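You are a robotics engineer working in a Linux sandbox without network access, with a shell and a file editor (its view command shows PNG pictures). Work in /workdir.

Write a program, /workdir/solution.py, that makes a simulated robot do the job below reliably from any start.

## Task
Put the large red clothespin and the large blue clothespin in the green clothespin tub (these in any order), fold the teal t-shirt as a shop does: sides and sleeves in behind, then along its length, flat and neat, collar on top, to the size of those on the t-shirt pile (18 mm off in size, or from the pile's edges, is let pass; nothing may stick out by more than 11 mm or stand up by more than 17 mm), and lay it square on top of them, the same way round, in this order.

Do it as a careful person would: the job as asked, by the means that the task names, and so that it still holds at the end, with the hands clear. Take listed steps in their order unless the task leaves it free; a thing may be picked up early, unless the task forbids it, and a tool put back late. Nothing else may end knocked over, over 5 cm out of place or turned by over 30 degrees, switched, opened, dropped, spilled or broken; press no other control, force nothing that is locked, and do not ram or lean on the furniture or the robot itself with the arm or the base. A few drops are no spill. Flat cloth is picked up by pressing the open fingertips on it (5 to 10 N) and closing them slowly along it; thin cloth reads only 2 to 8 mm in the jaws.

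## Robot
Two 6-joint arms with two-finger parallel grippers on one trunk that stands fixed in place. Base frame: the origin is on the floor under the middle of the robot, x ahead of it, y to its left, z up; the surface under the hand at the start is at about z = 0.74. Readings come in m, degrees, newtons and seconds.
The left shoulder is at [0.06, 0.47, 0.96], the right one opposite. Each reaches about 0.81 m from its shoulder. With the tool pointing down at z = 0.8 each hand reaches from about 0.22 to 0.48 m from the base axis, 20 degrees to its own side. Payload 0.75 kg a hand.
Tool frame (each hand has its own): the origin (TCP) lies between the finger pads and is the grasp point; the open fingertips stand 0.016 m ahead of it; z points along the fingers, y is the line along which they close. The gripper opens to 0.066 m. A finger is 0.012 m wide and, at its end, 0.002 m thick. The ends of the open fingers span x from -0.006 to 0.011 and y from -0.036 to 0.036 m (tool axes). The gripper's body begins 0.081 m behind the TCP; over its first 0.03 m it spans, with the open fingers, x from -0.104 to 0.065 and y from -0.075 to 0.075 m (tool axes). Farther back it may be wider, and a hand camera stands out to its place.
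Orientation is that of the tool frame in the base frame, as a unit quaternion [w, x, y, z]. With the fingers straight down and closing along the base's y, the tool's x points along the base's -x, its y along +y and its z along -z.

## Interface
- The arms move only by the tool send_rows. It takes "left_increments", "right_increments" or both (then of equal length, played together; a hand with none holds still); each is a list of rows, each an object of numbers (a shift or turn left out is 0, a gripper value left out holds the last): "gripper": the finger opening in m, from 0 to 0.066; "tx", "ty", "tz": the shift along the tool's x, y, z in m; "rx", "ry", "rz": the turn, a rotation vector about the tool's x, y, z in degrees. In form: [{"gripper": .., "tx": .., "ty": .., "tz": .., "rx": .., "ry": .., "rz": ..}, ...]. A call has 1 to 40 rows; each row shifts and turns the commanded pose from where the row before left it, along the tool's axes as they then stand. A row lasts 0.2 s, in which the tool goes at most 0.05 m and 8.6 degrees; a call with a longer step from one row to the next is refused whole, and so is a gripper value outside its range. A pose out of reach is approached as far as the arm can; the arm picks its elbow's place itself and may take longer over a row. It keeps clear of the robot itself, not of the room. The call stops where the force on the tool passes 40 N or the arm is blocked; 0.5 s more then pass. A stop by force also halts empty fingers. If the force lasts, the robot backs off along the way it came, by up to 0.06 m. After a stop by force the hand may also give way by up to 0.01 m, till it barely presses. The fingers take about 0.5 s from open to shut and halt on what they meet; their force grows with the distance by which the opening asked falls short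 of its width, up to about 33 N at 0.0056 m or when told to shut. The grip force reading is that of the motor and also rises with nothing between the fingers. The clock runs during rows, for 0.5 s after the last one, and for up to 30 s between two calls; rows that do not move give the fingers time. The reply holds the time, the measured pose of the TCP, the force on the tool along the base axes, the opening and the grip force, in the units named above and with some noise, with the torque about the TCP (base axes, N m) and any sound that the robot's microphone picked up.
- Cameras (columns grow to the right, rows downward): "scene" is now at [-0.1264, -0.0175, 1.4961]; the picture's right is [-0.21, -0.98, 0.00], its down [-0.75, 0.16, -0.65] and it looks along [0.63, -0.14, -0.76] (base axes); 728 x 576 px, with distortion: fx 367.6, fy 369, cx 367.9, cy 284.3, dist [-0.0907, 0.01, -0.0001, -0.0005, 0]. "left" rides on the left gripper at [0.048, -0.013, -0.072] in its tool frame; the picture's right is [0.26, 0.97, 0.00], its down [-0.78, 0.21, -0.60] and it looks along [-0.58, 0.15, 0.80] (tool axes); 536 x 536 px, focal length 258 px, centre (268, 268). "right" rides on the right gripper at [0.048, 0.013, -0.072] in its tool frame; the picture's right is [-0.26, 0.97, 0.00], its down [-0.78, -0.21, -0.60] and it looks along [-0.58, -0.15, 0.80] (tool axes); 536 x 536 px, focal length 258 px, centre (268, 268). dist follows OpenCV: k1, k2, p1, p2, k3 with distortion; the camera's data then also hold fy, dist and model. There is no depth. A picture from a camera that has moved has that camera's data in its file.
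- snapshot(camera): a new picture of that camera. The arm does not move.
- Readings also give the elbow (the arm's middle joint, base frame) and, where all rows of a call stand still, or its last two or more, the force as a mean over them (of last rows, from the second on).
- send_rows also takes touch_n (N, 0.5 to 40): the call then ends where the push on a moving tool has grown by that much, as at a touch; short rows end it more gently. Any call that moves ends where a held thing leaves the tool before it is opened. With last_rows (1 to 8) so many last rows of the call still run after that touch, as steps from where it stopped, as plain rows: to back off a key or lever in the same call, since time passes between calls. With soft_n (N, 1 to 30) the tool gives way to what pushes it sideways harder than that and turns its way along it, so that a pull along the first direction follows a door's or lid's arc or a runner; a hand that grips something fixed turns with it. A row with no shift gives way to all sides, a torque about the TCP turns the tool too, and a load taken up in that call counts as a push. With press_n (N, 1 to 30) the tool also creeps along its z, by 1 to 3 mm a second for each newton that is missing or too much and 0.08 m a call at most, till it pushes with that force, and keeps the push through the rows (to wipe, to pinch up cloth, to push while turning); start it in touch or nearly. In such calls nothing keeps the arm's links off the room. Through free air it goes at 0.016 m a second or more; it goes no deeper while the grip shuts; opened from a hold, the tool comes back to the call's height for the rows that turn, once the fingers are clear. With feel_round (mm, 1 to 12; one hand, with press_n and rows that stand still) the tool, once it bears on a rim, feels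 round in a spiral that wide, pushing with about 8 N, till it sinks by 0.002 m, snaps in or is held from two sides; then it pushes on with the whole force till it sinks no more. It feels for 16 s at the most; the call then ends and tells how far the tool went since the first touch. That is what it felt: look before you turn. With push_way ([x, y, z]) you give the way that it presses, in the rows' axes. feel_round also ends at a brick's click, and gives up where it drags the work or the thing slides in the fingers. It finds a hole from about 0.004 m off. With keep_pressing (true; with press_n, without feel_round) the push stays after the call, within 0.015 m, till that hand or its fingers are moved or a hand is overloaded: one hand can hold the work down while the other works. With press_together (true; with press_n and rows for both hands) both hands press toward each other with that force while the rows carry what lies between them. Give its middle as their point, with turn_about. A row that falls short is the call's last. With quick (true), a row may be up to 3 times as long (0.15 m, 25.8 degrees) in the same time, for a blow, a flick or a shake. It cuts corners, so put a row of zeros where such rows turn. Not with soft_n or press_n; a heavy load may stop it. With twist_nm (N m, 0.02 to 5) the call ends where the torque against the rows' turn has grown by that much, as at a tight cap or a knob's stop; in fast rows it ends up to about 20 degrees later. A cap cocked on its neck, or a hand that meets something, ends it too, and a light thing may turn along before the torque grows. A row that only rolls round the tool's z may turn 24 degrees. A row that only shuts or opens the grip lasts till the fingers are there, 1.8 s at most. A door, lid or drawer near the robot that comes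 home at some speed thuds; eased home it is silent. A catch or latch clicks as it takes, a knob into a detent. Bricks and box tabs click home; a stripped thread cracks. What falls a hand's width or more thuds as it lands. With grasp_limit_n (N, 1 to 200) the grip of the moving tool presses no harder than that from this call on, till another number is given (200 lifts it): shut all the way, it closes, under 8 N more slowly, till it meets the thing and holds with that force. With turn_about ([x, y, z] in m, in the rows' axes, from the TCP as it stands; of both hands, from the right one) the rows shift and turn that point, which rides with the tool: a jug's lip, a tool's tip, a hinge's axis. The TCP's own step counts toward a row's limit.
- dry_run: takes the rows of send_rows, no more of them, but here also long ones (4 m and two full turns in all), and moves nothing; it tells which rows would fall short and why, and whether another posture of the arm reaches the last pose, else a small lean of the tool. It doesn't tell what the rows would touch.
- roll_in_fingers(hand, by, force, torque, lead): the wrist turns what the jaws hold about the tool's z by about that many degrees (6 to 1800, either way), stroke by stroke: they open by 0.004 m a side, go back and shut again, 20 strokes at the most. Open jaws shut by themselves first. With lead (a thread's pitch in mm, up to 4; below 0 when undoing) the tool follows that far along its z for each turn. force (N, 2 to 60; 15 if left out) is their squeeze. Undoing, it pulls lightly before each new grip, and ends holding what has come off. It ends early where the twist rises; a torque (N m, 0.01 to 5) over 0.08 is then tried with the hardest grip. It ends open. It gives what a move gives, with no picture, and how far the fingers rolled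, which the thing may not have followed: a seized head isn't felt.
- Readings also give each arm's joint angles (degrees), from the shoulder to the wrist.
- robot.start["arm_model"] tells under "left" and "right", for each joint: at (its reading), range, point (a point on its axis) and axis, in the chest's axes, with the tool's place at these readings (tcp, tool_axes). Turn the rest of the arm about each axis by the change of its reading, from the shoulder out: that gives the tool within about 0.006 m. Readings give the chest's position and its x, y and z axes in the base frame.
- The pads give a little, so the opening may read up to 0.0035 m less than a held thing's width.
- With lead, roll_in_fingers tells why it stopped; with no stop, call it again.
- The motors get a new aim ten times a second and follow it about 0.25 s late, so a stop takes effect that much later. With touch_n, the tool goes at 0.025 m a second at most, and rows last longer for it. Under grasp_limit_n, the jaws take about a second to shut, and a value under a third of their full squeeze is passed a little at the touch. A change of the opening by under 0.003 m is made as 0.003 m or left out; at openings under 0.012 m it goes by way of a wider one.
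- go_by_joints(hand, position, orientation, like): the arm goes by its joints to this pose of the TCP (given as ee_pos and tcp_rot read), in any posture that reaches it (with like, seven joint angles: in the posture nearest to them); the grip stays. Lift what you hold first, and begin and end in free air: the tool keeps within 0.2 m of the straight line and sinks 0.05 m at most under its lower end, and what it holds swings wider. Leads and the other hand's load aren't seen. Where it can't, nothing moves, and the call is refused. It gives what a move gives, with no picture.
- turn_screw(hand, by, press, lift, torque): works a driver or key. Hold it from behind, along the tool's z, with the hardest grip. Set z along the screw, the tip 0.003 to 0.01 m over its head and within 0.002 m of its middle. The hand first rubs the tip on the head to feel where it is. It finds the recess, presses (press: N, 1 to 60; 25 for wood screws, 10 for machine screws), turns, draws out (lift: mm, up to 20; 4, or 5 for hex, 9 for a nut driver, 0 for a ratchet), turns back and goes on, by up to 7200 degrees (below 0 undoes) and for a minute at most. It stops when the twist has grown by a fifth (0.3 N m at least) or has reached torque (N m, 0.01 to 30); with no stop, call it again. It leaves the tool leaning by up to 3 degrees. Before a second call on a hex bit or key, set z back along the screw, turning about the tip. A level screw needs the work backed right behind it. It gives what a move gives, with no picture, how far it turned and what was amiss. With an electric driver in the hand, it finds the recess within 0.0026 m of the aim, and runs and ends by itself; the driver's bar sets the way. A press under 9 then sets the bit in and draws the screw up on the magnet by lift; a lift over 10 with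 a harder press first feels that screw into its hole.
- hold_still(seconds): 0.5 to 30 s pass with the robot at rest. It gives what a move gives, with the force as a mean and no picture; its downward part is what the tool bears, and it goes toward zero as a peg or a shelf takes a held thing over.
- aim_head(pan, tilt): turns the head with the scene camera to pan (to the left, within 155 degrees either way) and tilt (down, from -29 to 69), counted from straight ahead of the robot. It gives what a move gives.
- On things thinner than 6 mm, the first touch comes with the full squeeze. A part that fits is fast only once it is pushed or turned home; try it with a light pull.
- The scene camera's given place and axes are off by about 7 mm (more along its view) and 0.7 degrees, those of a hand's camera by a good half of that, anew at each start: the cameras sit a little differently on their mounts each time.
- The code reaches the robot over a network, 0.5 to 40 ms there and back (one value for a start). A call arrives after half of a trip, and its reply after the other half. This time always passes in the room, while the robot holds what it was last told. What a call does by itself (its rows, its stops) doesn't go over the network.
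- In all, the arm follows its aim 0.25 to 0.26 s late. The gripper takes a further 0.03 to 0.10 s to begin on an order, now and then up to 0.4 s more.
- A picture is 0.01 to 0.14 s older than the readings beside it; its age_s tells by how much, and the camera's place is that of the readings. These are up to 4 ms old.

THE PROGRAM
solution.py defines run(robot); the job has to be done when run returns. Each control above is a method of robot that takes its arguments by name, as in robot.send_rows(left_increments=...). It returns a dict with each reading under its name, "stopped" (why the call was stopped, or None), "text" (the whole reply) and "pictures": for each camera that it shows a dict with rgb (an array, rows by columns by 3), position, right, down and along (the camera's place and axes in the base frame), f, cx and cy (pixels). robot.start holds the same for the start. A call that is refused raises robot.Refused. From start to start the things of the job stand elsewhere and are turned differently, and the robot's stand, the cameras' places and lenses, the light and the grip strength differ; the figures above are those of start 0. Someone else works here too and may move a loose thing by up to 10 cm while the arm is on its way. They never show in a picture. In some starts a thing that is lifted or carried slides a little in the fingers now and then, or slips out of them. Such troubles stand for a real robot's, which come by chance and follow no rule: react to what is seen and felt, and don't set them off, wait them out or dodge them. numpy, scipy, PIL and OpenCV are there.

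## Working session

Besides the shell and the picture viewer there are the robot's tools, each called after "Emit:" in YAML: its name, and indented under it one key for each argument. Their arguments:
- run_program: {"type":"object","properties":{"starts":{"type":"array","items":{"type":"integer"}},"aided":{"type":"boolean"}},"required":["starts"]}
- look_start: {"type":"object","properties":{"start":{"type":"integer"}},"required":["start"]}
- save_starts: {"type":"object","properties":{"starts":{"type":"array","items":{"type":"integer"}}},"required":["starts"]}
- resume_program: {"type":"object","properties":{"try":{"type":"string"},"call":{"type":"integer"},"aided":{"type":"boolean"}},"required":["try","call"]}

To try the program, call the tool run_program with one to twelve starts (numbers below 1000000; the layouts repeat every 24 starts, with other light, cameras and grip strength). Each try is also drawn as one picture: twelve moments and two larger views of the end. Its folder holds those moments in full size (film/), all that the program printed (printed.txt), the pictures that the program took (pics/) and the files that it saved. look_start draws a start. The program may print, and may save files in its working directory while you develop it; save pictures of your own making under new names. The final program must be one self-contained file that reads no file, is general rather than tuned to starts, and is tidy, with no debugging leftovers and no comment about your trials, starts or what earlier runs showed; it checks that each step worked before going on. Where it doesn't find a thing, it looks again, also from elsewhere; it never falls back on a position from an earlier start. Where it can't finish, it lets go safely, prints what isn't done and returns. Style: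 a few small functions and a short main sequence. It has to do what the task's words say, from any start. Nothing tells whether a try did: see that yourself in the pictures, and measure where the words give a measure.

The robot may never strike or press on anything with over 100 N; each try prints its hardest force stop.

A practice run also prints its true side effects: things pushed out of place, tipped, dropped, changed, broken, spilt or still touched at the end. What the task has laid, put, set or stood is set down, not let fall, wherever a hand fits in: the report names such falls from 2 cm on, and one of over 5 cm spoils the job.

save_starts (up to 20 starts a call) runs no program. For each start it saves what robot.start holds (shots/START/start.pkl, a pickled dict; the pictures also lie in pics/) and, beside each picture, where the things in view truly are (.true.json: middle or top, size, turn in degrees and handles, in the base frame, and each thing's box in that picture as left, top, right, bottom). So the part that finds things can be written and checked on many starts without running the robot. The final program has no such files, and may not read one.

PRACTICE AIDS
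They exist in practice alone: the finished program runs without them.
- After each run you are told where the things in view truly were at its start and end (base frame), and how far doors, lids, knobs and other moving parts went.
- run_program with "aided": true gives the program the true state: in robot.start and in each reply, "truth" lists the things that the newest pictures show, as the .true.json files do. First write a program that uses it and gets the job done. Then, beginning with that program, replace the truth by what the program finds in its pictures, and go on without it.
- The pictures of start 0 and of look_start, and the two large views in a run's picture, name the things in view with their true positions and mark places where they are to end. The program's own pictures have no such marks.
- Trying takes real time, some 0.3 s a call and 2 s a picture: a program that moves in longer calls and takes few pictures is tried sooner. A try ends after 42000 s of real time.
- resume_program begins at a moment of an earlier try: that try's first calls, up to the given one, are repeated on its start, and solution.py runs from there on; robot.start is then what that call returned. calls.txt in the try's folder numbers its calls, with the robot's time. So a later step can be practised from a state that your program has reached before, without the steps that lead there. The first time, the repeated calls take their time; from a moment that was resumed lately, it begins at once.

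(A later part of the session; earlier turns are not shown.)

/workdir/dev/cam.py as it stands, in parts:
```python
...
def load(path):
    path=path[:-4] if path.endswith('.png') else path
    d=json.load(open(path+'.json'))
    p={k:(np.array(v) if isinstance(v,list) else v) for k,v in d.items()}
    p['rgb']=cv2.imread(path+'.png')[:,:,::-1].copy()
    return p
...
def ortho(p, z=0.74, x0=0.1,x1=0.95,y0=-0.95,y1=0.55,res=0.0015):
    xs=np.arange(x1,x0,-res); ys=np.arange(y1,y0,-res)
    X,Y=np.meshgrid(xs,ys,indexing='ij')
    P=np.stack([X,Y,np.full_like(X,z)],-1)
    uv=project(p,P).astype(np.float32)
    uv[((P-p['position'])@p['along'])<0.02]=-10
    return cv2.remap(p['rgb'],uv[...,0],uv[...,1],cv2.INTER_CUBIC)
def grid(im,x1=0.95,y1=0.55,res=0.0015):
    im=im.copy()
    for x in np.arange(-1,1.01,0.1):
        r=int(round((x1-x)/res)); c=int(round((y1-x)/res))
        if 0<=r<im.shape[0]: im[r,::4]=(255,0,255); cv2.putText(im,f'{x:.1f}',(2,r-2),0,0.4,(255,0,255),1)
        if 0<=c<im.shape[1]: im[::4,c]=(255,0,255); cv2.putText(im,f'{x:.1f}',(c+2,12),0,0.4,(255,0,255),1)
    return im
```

View /tmp/m.png

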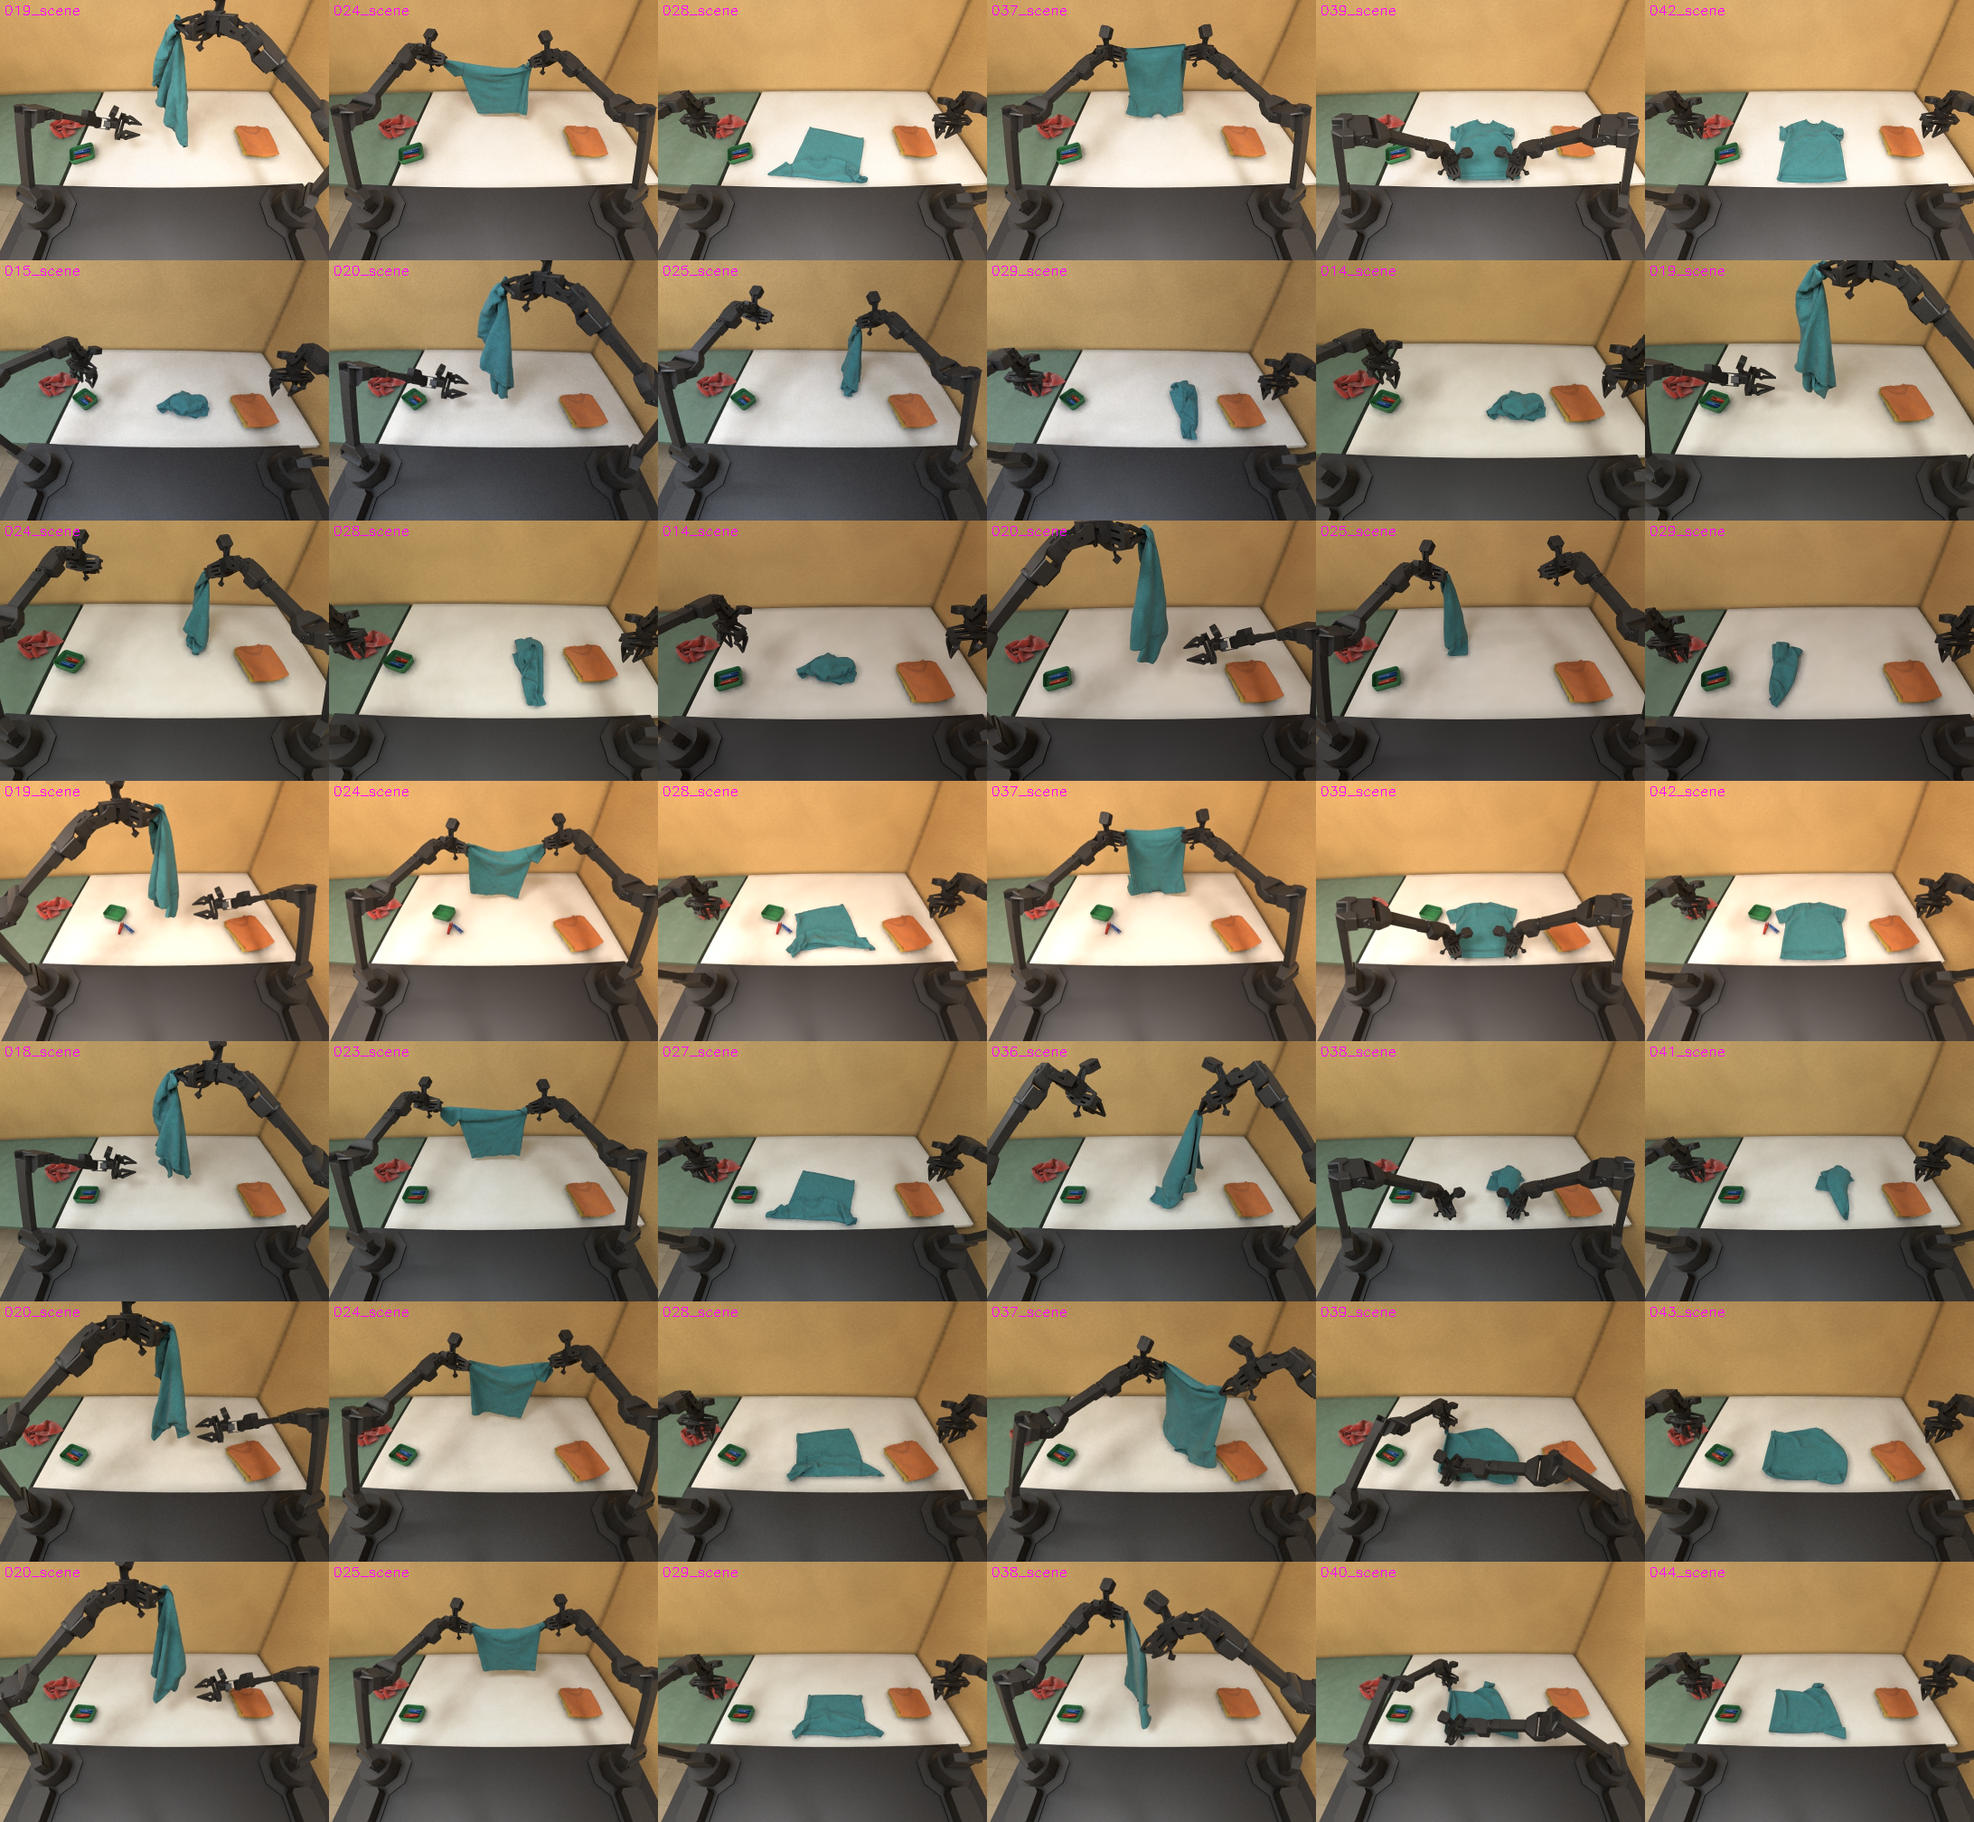

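```bash
cd /workdir/dev; python3 -c "
from cam import *
import glob
ims=[]
for s in (15,0):
    for c in ('scene','right'):
        f=sorted(glob.glob(f'../runs/011_start{s}/pics/*_{c}.png'))[-1]
        im=ortho(load(f),z=0.744,x0=0.2,x1=0.8,y0=-0.35,y1=0.35,res=0.0008)
        ims.append(grid(im,0.8,0.35,0.0008))
cv2.imwrite('/tmp/m.png',np.vstack([np.hstack(ims[:2]),np.hstack(ims[2:])])[:,:,::-1])
"; cd ..; for s in 4 5 12 16; do echo $s; grep -A4 -E '^#1[34] snap scene' runs/011_start$s/log.txt | cut -c1-170; done; grep -B8 half runs/011_start16/log.txt | cut -c1-150
```

```text
4
#14 snap scene own=[[0.406, -0.053, 0.888], [0.431, 0.061, 1.079], [0.424, -0.014, 1.366], [0.418, -0.003, 0.897]] neck=[0.477, 0.032, 1.131] open=0.09 top=1.399 {}
#15 snap left
#16 t=47.0 r=170 l pos=[ 0.419 -0.012  0.916] err=[0 3 0] F=[-7.0, 6.2, 3.4] w=0.0 gf=26.0
d 0.464309691908321
#17 t=50.1 r=221 l pos=[0.658 0.28  1.157] err=[-2 -2 -3] F=[-13.1, 3.5, -6.9] w=0.0 gf=25.9
5
#14 snap scene own=[[0.415, -0.055, 0.891], [0.388, 0.051, 1.073], [0.417, -0.011, 1.379], [0.437, 0.009, 0.902]] neck=[0.504, 0.005, 1.142] open=0.1 top=1.389 {}
#15 snap left
#16 t=44.2 r=161 l pos=[ 0.437 -0.002  0.917] err=[ 0  3 -3] F=[-7.9, 7.5, 3.1] w=0.0 gf=25.6
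d 0.46264873284166674
#17 t=47.3 r=206 l pos=[0.657 0.277 1.157] err=[-3 -4 -3] F=[-14.1, 3.6, -8.0] w=0.0 gf=25.6
12
16
#14 snap scene own=[[0.427, -0.106, 0.894], [0.41, 0.044, 1.075], [0.41, -0.02, 1.372], [0.414, -0.012, 0.907]] neck=[0.487, 0.025, 1.142] open=0.1 top=1.393 {}
#15 snap left
#16 t=39.0 r=158 l pos=[ 0.417 -0.018  0.925] err=[2 7 0] F=[-6.5, 7.0, 3.0] w=0.002 gf=21.3
d 0.4522452984830246
#17 t=42.1 r=207 l pos=[0.657 0.273 1.157] err=[-3 -3 -3] F=[-12.5, 2.8, -6.4] w=0.002 gf=21.4
#22 t=52.0 r=318 l pos=[0.618 0.136 0.787] err=[2 4 3] F=[-6.1, 4.0, 2.3] w=0.04 gf=0.1
#22 t=52.0 r=319 r pos=[ 0.525 -0.178  0.787] err=[1 3 6] F=[-0.1, -0.1, 2.4] w=0.0397 gf=0.0
#23 snap left
#24 snap right
#25 t=54.3 r=350 l pos=[0.622 0.127 0.759] err=[ 8 -1 12] F=[-1.6, 1.3, 7.9] w=0.0 gf=14.2
#25 t=54.3 r=350 r pos=[ 0.524 -0.175  0.756] err=[ 2 10 12] F=[-5.0, -1.3, 9.8] w=0.0046 gf=4.2
#26 snap left
#27 snap right
half 0.16325724083623386
```

View /tmp/m.png

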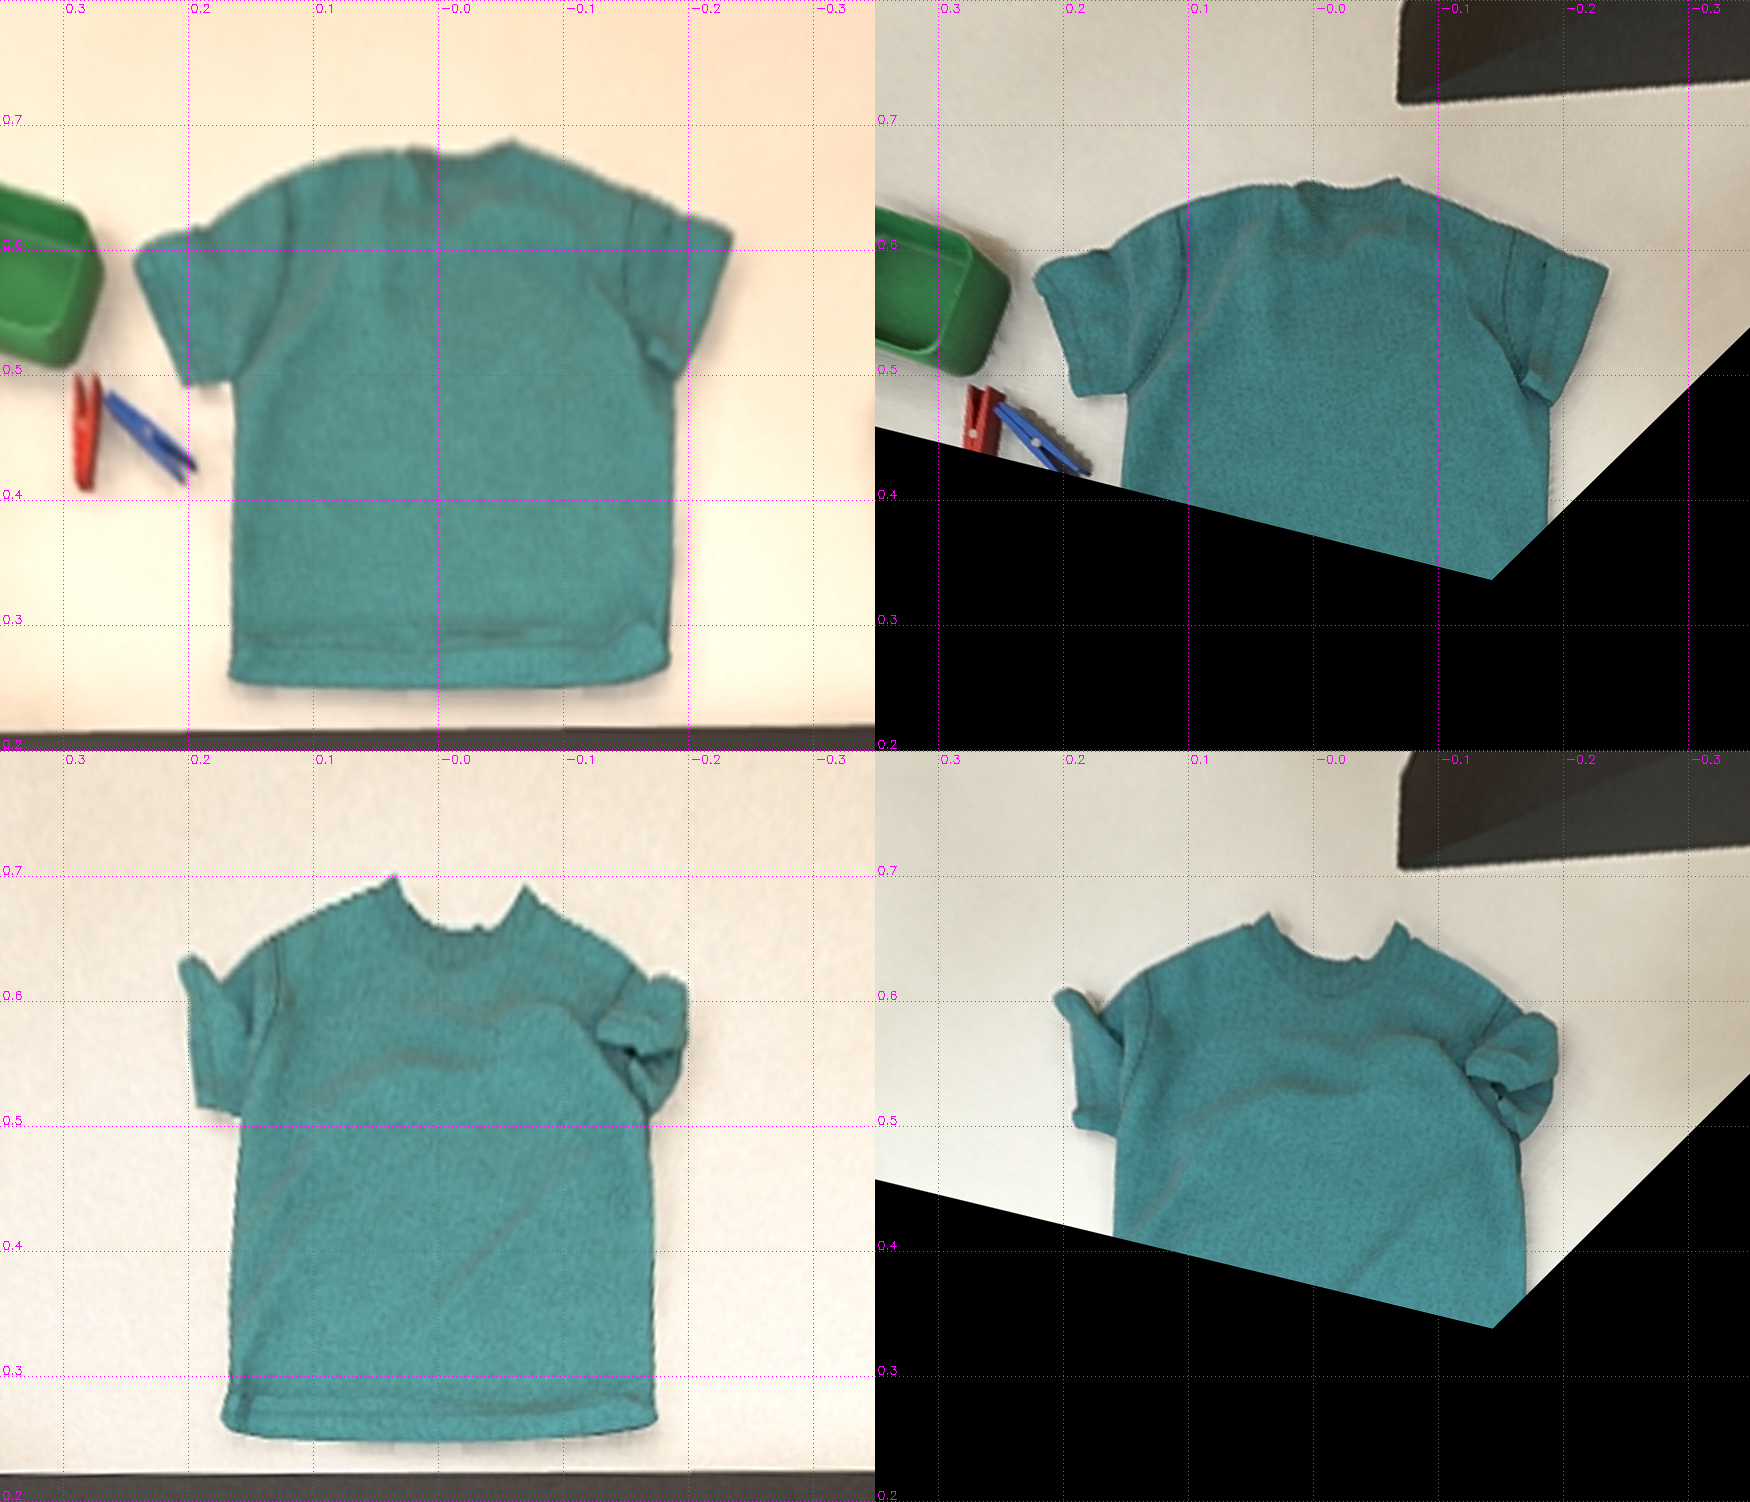

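```bash
cd /workdir; ls; ls dev runs; cat dev/lib1.py
```

```text
dev
pics
runs
shots
solution.py
start0
dev:
cam.py
e.py
lib0.py
lib1.py
mk.py
mont.py

runs:
002_start1
004_start0
005_start0
006_start0
007_start0
008_start0
009_start0
010_start0
010_start4
010_start5
011_start0
011_start10
011_start12
011_start15
011_start16
011_start23
011_start4
011_start5
import time, json
import numpy as np, cv2
from scipy.spatial.transform import Rotation as Rot

TABLE = 0.74
HANDS = ('left', 'right')
SHOULDER = {'left': np.array([0.06, 0.47, 0.96]), 'right': np.array([0.06, -0.47, 0.96])}
RESUME = None
LAYOUT = {(0.553, 0.215): 0, (0.531, 0.215): 1, (0.615, 0.159): 2, (0.46, 0.087): 3, (0.554, 0.218): 4, (0.544, 0.256): 5, (0.586, 0.096): 6, (0.534, 0.153): 7, (0.541, 0.194): 8, (0.449, 0.037): 9, (0.465, 0.265): 10, (0.522, 0.044): 11, (0.604, 0.17): 12, (0.545, 0.276): 13, (0.592, 0.271): 14, (0.564, 0.336): 15, (0.532, 0.129): 16, (0.576, 0.312): 17, (0.461, 0.0): 18, (0.631, 0.127): 19, (0.571, 0.119): 20, (0.639, 0.137): 21, (0.577, 0.123): 22, (0.463, 0.253): 23}

def print(*a):
    with open('log.txt', 'a') as f: f.write(' '.join(map(str, a)) + '\n')


def quat_rot(q):
    return Rot.from_quat([q[1], q[2], q[3], q[0]])

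def tool(yaw=0.0, tilt=0.0, toward=None):
    toward = yaw if toward is None else toward
    return Rot.from_euler('ZYZ', [toward, -tilt, yaw - toward], degrees=True) * Rot.from_matrix(np.diag([-1.0, 1.0, -1.0]))

def near_angle(a, ref, period=180.0):
    return ref + (a - ref + period / 2) % period - period / 2

def unit(deg):
    return np.array([np.cos(np.radians(deg)), np.sin(np.radians(deg)), 0.0])

def lean(h, p, yaw, least=0.0):
    for t in np.arange(least, 120, 1.0):
        R = tool(yaw, t, radial(h, p))
        if wrist_reach(h, p, R) < 0.572:
            return R
    raise ValueError(f'out of reach {h} {p}')

def radial(h, p):
    d = np.array(p)[:2] - SHOULDER[h][:2]
    return np.degrees(np.arctan2(d[1], d[0]))

def wrist_reach(h, p, R):
    return np.linalg.norm(np.array(p) - R.apply([0, 0, 0.2]) - SHOULDER[h])

def reach(h, p, yaw=None, least=0.0):
    yaw = radial(h, p) if yaw is None else yaw
    for t in np.arange(least, 120, 1.0):
        if wrist_reach(h, p, tool(yaw, t)) < 0.572:
            return tool(yaw, t)
    raise ValueError(f'out of reach {h} {p}')

def tip_height(R):
    return -min(R.apply([x, 0, 0.016])[2] for x in (-0.006, 0.011))

def at(p, z):
    return np.array([p[0], p[1], z], float)

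class Arms:
    def __init__(s, robot):
        s.robot = robot; s.last = robot.start; s.t0 = time.time(); s.n = 0
        s.truth = None
        if RESUME:
            s.cmd = {h: (np.array(RESUME[h][0]), Rot.from_quat(RESUME[h][1])) for h in HANDS}
            s.grip = {h: RESUME[h][2] for h in HANDS}; s.n = RESUME['n']
            if 'left_ee_pos' not in s.last: s.last = RESUME['last']
        else:
            s.cmd = {h: s.pose(h) for h in HANDS}
            s.grip = {h: 0.066 for h in HANDS}
    def call(s, name, **kw):
        r = getattr(s.robot, name)(**kw); s.n += 1
        if 'left_ee_pos' in r: s.last = r
        for t in r.get('truth', []):
            if 'teal' in t['name']: s.truth = t
        st = {h: [list(s.cmd[h][0]), list(s.cmd[h][1].as_quat()), s.grip[h]] for h in HANDS}
        st['n'] = s.n; st['last'] = {k: v for k, v in s.last.items() if k.startswith(('left_', 'right_', 't')) and k not in ('text', 'truth')}
        with open('state.jsonl', 'a') as f: f.write(json.dumps(st) + '\n')
        return r
    def pose(s, h):
        return np.array(s.last[h + '_ee_pos']), quat_rot(s.last[h + '_tcp_rot'])
    def play(s, *segs, **kw):
        hands = [h for h in HANDS if any(h in g or h + '_grip' in g for g in segs)]
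        rows = {h: [] for h in hands}
        for g in segs:
            goal = {h: g.get(h, s.cmd[h]) for h in hands}
            goal = {h: (np.array(v[0], float), v[1]) if isinstance(v, tuple) else (np.array(v, float), s.cmd[h][1]) for h, v in goal.items()}
            turn = 24 if kw.get('quick') else 8
            n = max([g.get('rows', 1)] + [int(np.ceil(max(np.linalg.norm(goal[h][0] - s.cmd[h][0]) / g.get('step', 0.045), np.degrees((s.cmd[h][1].inv() * goal[h][1]).magnitude()) / turn))) for h in hands])
            for h in hands:
                (p0, R0), (p1, R1) = s.cmd[h], goal[h]
                rv = (R0.inv() * R1).as_rotvec() / n
                g0, g1 = s.grip[h], g.get(h + '_grip', s.grip[h])
                for i in range(n):
                    d = (R0 * Rot.from_rotvec(rv * i)).inv().apply((p1 - p0) / n)
                    row = dict(zip(('tx', 'ty', 'tz', 'rx', 'ry', 'rz'), map(float, [*d, *np.degrees(rv)])))
                    if g0 != g1: row['gripper'] = float(np.clip(g0 + (g1 - g0) * (i + 1) / n, 0, 0.066))
                    rows[h].append(row)
                s.cmd[h] = (p1, R1); s.grip[h] = g1
        for k in range(0, len(rows[hands[0]]), 40):
            r = s.call('send_rows', **{h + '_increments': rows[h][k:k + 40] for h in hands}, **kw)
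            s.report(hands)
            if r['stopped'] or 'out of reach' in r['text']:
                for h in hands: s.cmd[h] = s.pose(h)
                return False
        return True
    def report(s, hs):
        for h in hs:
            p, R = s.pose(h)
            print(f"#{s.n} t={s.last['t']} r={time.time()-s.t0:.0f} {h[0]} pos={np.round(p,3)} err={np.round((p-s.cmd[h][0])*1000).astype(int)} F={s.last[h+'_wrist_force']} w={s.last[h+'_grip_width']} gf={s.last[h+'_gripper_force']}")
        x = ' | '.join(l for l in s.last['text'].split('\n') if not l.startswith(('left_', 'right_', 'chest', 'head', 'left joints', 'right joints', 't:')))
        if x: print('   !!', x)
    def snap(s, cam='scene'):
        r = s.call('snapshot', camera=cam)
        t = s.truth
        print(f"#{s.n} snap {cam}", *([f"own={t['own_corners']} neck={t['neck']} open={t['lies_open']} top={t['top_z']}", {k: v for k, v in t.items() if k not in ('own_corners', 'neck', 'lies_open', 'top_z', 'corners', 'centre', 'name')}] if t and cam == 'scene' else []))
        return r['pictures'][cam]
    def pinch(s, pts, opening=0.05, press=0.012, over=0.06, pic=False):
        low = {h: at(p, TABLE + tip_height(R)) for h, (p, R) in pts.items()}
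        s.play({**{h: (low[h] + [0, 0, over], R) for h, (p, R) in pts.items()}, **{h + '_grip': opening for h in pts}}, {h: low[h] + [0, 0, 0.02] for h in pts})
        aim = {h: at(s.cmd[h][0] + (low[h] - s.pose(h)[0]), low[h][2] - press) for h in pts}
        if pic:
            for h in pts: s.snap(h)
        s.play({**aim, 'step': 0.015}, {**{h: aim[h] - [0, 0, 0.002] for h in pts}, **{h + '_grip': 0.014 for h in pts}, 'rows': 4}, {h + '_grip': 0.0 for h in pts})
        if pic:
            for h in pts: s.snap(h)

def wrist_angles(h, p, R):
    w = np.array(p) - R.apply([0, 0, 0.2]) - SHOULDER[h]
    d = np.linalg.norm(w); yaw = np.degrees(np.arctan2(w[1], w[0]))
    el = np.degrees(np.arctan2(w[2], np.hypot(w[0], w[1])) - np.arccos(np.clip((d * d + 0.09 - 0.3058 ** 2) / (0.6 * d), -1, 1)))
    a = (tool(yaw, 90 + el).inv() * R).as_euler('ZYZ', degrees=True)
    return round(d, 3), np.round(a).astype(int)

SIDE = {'left': 1, 'right': -1}
OTHER = {'left': 'right', 'right': 'left'}

def clear_table(A, T):
    tub, tyaw = np.array(T['peg tub']['top']), T['peg tub']['yaw']
    A.call('aim_head', pan=0, tilt=46)
    A.play(dict(right=([0.30, -0.45, 1.05], tool(0))))
    for k, name in enumerate(['large red clothespin', 'large blue clothespin']):
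        p = at(T[name]['centre'], 0.76)
        R = lean('left', p, near_angle(T[name]['yaw'], radial('left', p)))
        A.play(dict(left=(at(p, 0.86), R), left_grip=0.05), dict(left=at(p, 0.79)), dict(left=at(p, 0.757), step=0.015), dict(left_grip=0.0))
        yaw = near_angle(tyaw, radial('left', tub))
        q = tub + unit(yaw + 90) * (0.016 if k else -0.016)
        R = lean('left', at(q, 0.76), yaw)
        A.play(dict(left=at(p, 0.84)), dict(left=(at(q, 0.84), R)), dict(left=at(q, 0.763), step=0.02), dict(left_grip=0.028), dict(left=at(q, 0.85)))
    q = tub + unit(yaw + 90) * 0.048
    A.play(dict(left=at(q, 0.85), left_grip=0.035), dict(left=at(q, 0.777), step=0.02), dict(left_grip=0.0))
    q2 = np.array([0.45, 0.50, 0.79])
    R2 = lean('left', q2, yaw)
    A.play(dict(left=at(q, 0.79)), dict(left=(q2, R2), step=0.03), dict(left=at(q2, 0.777)), dict(left_grip=0.035), dict(left=at(q2, 0.87)))
    A.play(dict(left=([0.40, 0.35, 1.0], tool(-30)), left_grip=0.066))

def pinch(A, pts, opening=0.05, press=0.012, pics=False):
    low = {h: at(p, TABLE + tip_height(R)) for h, (p, R) in pts.items()}
    A.play({**{h: (low[h] + [0, 0, 0.09], R) for h, (p, R) in pts.items()}, **{h + '_grip': opening for h in pts}}, {h: low[h] + [0, 0, 0.025] for h in pts})
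    aim = {h: at(A.cmd[h][0] + (low[h] - A.pose(h)[0]), low[h][2] - press) for h in pts}
    if pics: [A.snap(h) for h in pts]
    A.play({**{h: aim[h] + [0, 0, 0.003] for h in pts}, 'step': 0.02}, {**{h: aim[h] - [0, 0, 0.003] for h in pts}, **{h + '_grip': 0.014 for h in pts}, 'rows': 3}, {**aim, **{h + '_grip': 0.0 for h in pts}})
    if pics: [A.snap(h) for h in pts]

def both(x, half, z, least=0, y=0.0, turn=0.0):
    g = {}
    for h, s in SIDE.items():
        p = np.array([x, y, z]) + unit(90 + turn) * s * half; g[h] = (p, reach(h, p, least=least))
    return g

def park(A):
    A.play({h: A.cmd[h][0] + [0, 0, 0.08] for h in HANDS}, dict(left=([0.33, 0.50, 1.0], tool(0)), right=([0.33, -0.50, 1.0], tool(0))))

def toward(p, q, d):
    v = at(q, 0) - at(p, 0)
    return np.array(p, float) + v / np.linalg.norm(v) * d

def open_by_sleeves(A):
    A.snap()
    p = toward(at(A.truth['own_corners'][2], 0.76), A.truth['centre'], 0.012)
    a = 'left' if p[1] > 0.03 else 'right'; b = OTHER[a]; s = SIDE[b]
    if a == 'left': A.play(dict(right=([0.40, -0.35, 1.0], tool(30))))
    pinch(A, {a: (p, reach(a, p, least=10))})
    q = [0.45, -0.05 * s, 1.0]; q2 = [0.42, -0.03 * s, 1.38]
    A.play({a: (q, reach(a, q, least=30)), b: ([0.42, 0.30 * s, 0.96], tool(-75 * s, 30))}, {a: (q2, reach(a, q2, least=70)), b: ([0.45, 0.15 * s, 0.92], tool(-90 * s, 80))}, dict(rows=2))
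    A.snap(); A.snap(b)
    p = np.array(A.truth['own_corners'][3]) + [0, 0, 0.018]
    A.play({b: p + [0, 0.06 * s, 0], b + '_grip': 0.045}, {b: p - [0, 0.010 * s, 0], 'step': 0.03}, {b: p - [0, 0.013 * s, 0], b + '_grip': 0.0}, dict(rows=2))
    d = np.linalg.norm(A.pose('left')[0] - A.pose('right')[0]); print('d', d)
    v = np.array([0, 0.7 * s, -0.7]) * (d / 2 - 0.03); m = np.array([0.48, 0, 1.19])
    A.play({b: (m + v, tool(-70 * s, 55)), a: (m - v, reach(a, m - v, least=60))}, both(0.66, d / 2, 1.16, y=0.05 * s), dict(rows=1))
    A.snap()
    A.play(both(0.56, d / 2, 1.02, 20, y=0.06 * s), both(0.42, d / 2, 0.86, y=0.06 * s), both(0.28, d / 2, 0.785, y=0.06 * s), dict(left_grip=0.04, right_grip=0.04))
    park(A)
    A.snap()
```

```bash
cd /workdir; cat dev/e.py; cat dev/mk.py dev/cam.py dev/mont.py
```

```text
def run(robot):
    A = Arms(robot)
    T = {t['name']: t for t in robot.start['truth']}
    V = [0, 4, 5, 12, 15, 16, 10, 23].index(LAYOUT[tuple(T['peg tub']['top'][:2])]) % 4
    print('variant', V)
    clear_table(A, T)
    open_by_sleeves(A)
    hem = sorted(A.truth['own_corners'][:2], key=lambda p: -p[1])
    c = np.mean([np.mean(hem, 0), A.truth['neck']], 0)
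    pts = {h: toward(at(p, 0.76), c, 0.012) for h, p in zip(HANDS, hem)}
    pinch(A, {h: (p, reach(h, p)) for h, p in pts.items()}, opening=0.04, pics=True)
    half = np.linalg.norm(pts['left'] - pts['right']) / 2
    print('half', half)
    if V == 0:
        A.play(both(0.45, half, 1.0), both(0.5, half, 1.28, 40), both(0.68, half, 1.22), dict(rows=1)); A.snap()
        A.play(both(0.60, half, 1.12, 20), both(0.42, half, 0.88), both(0.27, half, 0.775))
    elif V == 1:
        A.play(both(0.45, half, 1.0), both(0.40, half, 1.27, 40), dict(rows=2)); A.snap()
        A.play({**both(0.66, half, 1.24, 55), 'rows': 2}, dict(rows=1), {**both(0.48, half, 0.90, 20), 'step': 0.145}, {**both(0.27, half, 0.775), 'step': 0.08}, quick=True)
    elif V == 2:
        A.play(both(0.45, half, 1.0), both(0.45, half, 1.25, 40, y=-0.03, turn=-35), both(0.46, half, 1.21, 40, y=-0.11, turn=-48), dict(rows=1)); A.snap()
        A.play(both(0.45, half, 1.08, 20, y=-0.01, turn=-65), both(0.45, half, 0.90, y=0.11, turn=-80), both(0.44, half, 0.785, y=0.22, turn=-85))
    else:
        A.play(both(0.45, half, 1.0), both(0.45, half, 1.25, 40, y=0.1, turn=-70), dict(rows=2)); A.snap()
        A.play({**both(0.44, half, 1.2, 55, y=-0.06, turn=-65), 'rows': 2}, dict(rows=1), {**both(0.44, half, 0.90, 20, y=0.07, turn=-80), 'step': 0.145}, {**both(0.44, half, 0.785, y=0.22, turn=-85), 'step': 0.08}, quick=True)
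    A.snap()
    A.play(dict(left_grip=0.04, right_grip=0.04))
    park(A)
    A.snap()
    A.play(dict(right=([0.38, -0.08, 1.1], tool(0, 35, 50))))
    A.snap('right')
"""mk.py lib.py exp.py [try call]: join a library and an experiment into solution.py"""
import sys, json, os
src=open(sys.argv[1]).read()+'\n'+open(sys.argv[2]).read()
if len(sys.argv)>3:
    st=[json.loads(l) for l in open(f'/workdir/runs/{sys.argv[3]}/state.jsonl')]
    st=[s for s in st if s['n']==int(sys.argv[4])][0]
    src=src.replace('RESUME = None','RESUME = '+repr(st))
open('/workdir/solution.py','w').write(src)
import json, cv2, numpy as np
def load(path):
    path=path[:-4] if path.endswith('.png') else path
    d=json.load(open(path+'.json'))
    p={k:(np.array(v) if isinstance(v,list) else v) for k,v in d.items()}
    p['rgb']=cv2.imread(path+'.png')[:,:,::-1].copy()
    return p
def project(p, X):
    d=np.asarray(X,float)-p['position']
    z=d@p['along']; x=(d@p['right'])/z; y=(d@p['down'])/z
    k=p.get('dist',np.zeros(5)); r2=x*x+y*y; s=1+k[0]*r2+k[1]*r2*r2+k[4]*r2**3
    xd=x*s+2*k[2]*x*y+k[3]*(r2+2*x*x); yd=y*s+k[2]*(r2+2*y*y)+2*k[3]*x*y
    return np.stack([p['cx']+p['f']*xd,p['cy']+p.get('fy',p['f'])*yd],-1)
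def ortho(p, z=0.74, x0=0.1,x1=0.95,y0=-0.95,y1=0.55,res=0.0015):
    xs=np.arange(x1,x0,-res); ys=np.arange(y1,y0,-res)
    X,Y=np.meshgrid(xs,ys,indexing='ij')
    P=np.stack([X,Y,np.full_like(X,z)],-1)
    uv=project(p,P).astype(np.float32)
    uv[((P-p['position'])@p['along'])<0.02]=-10
    return cv2.remap(p['rgb'],uv[...,0],uv[...,1],cv2.INTER_CUBIC)
def grid(im,x1=0.95,y1=0.55,res=0.0015):
    im=im.copy()
    for x in np.arange(-1,1.01,0.1):
        r=int(round((x1-x)/res)); c=int(round((y1-x)/res))
        if 0<=r<im.shape[0]: im[r,::4]=(255,0,255); cv2.putText(im,f'{x:.1f}',(2,r-2),0,0.4,(255,0,255),1)
        if 0<=c<im.shape[1]: im[::4,c]=(255,0,255); cv2.putText(im,f'{x:.1f}',(c+2,12),0,0.4,(255,0,255),1)
    return im
import sys, cv2, numpy as np, glob, os
def mont(files, out, cols=3, scale=1.0, crop=None):
    ims=[]
    for f in files:
        im=cv2.imread(f)
        if crop and 'scene' in f: im=im[crop[1]:crop[3],crop[0]:crop[2]]
        im=cv2.resize(im,None,fx=scale,fy=scale,interpolation=cv2.INTER_AREA if scale<1 else cv2.INTER_CUBIC)
        cv2.putText(im,os.path.basename(f)[:-4],(4,16),0,0.5,(255,0,255),1)
        ims.append(im)
    H=max(i.shape[0] for i in ims); W=max(i.shape[1] for i in ims)
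    ims=[cv2.copyMakeBorder(i,0,H-i.shape[0],0,W-i.shape[1],0) for i in ims]
    while len(ims)%cols: ims.append(np.zeros((H,W,3),np.uint8))
    cv2.imwrite(out,np.vstack([np.hstack(ims[k:k+cols]) for k in range(0,len(ims),cols)]))
if __name__=='__main__':
    cols=int(sys.argv[1]); scale=float(sys.argv[2]); mont(sys.argv[3:],'/tmp/m.png',cols,scale)
```

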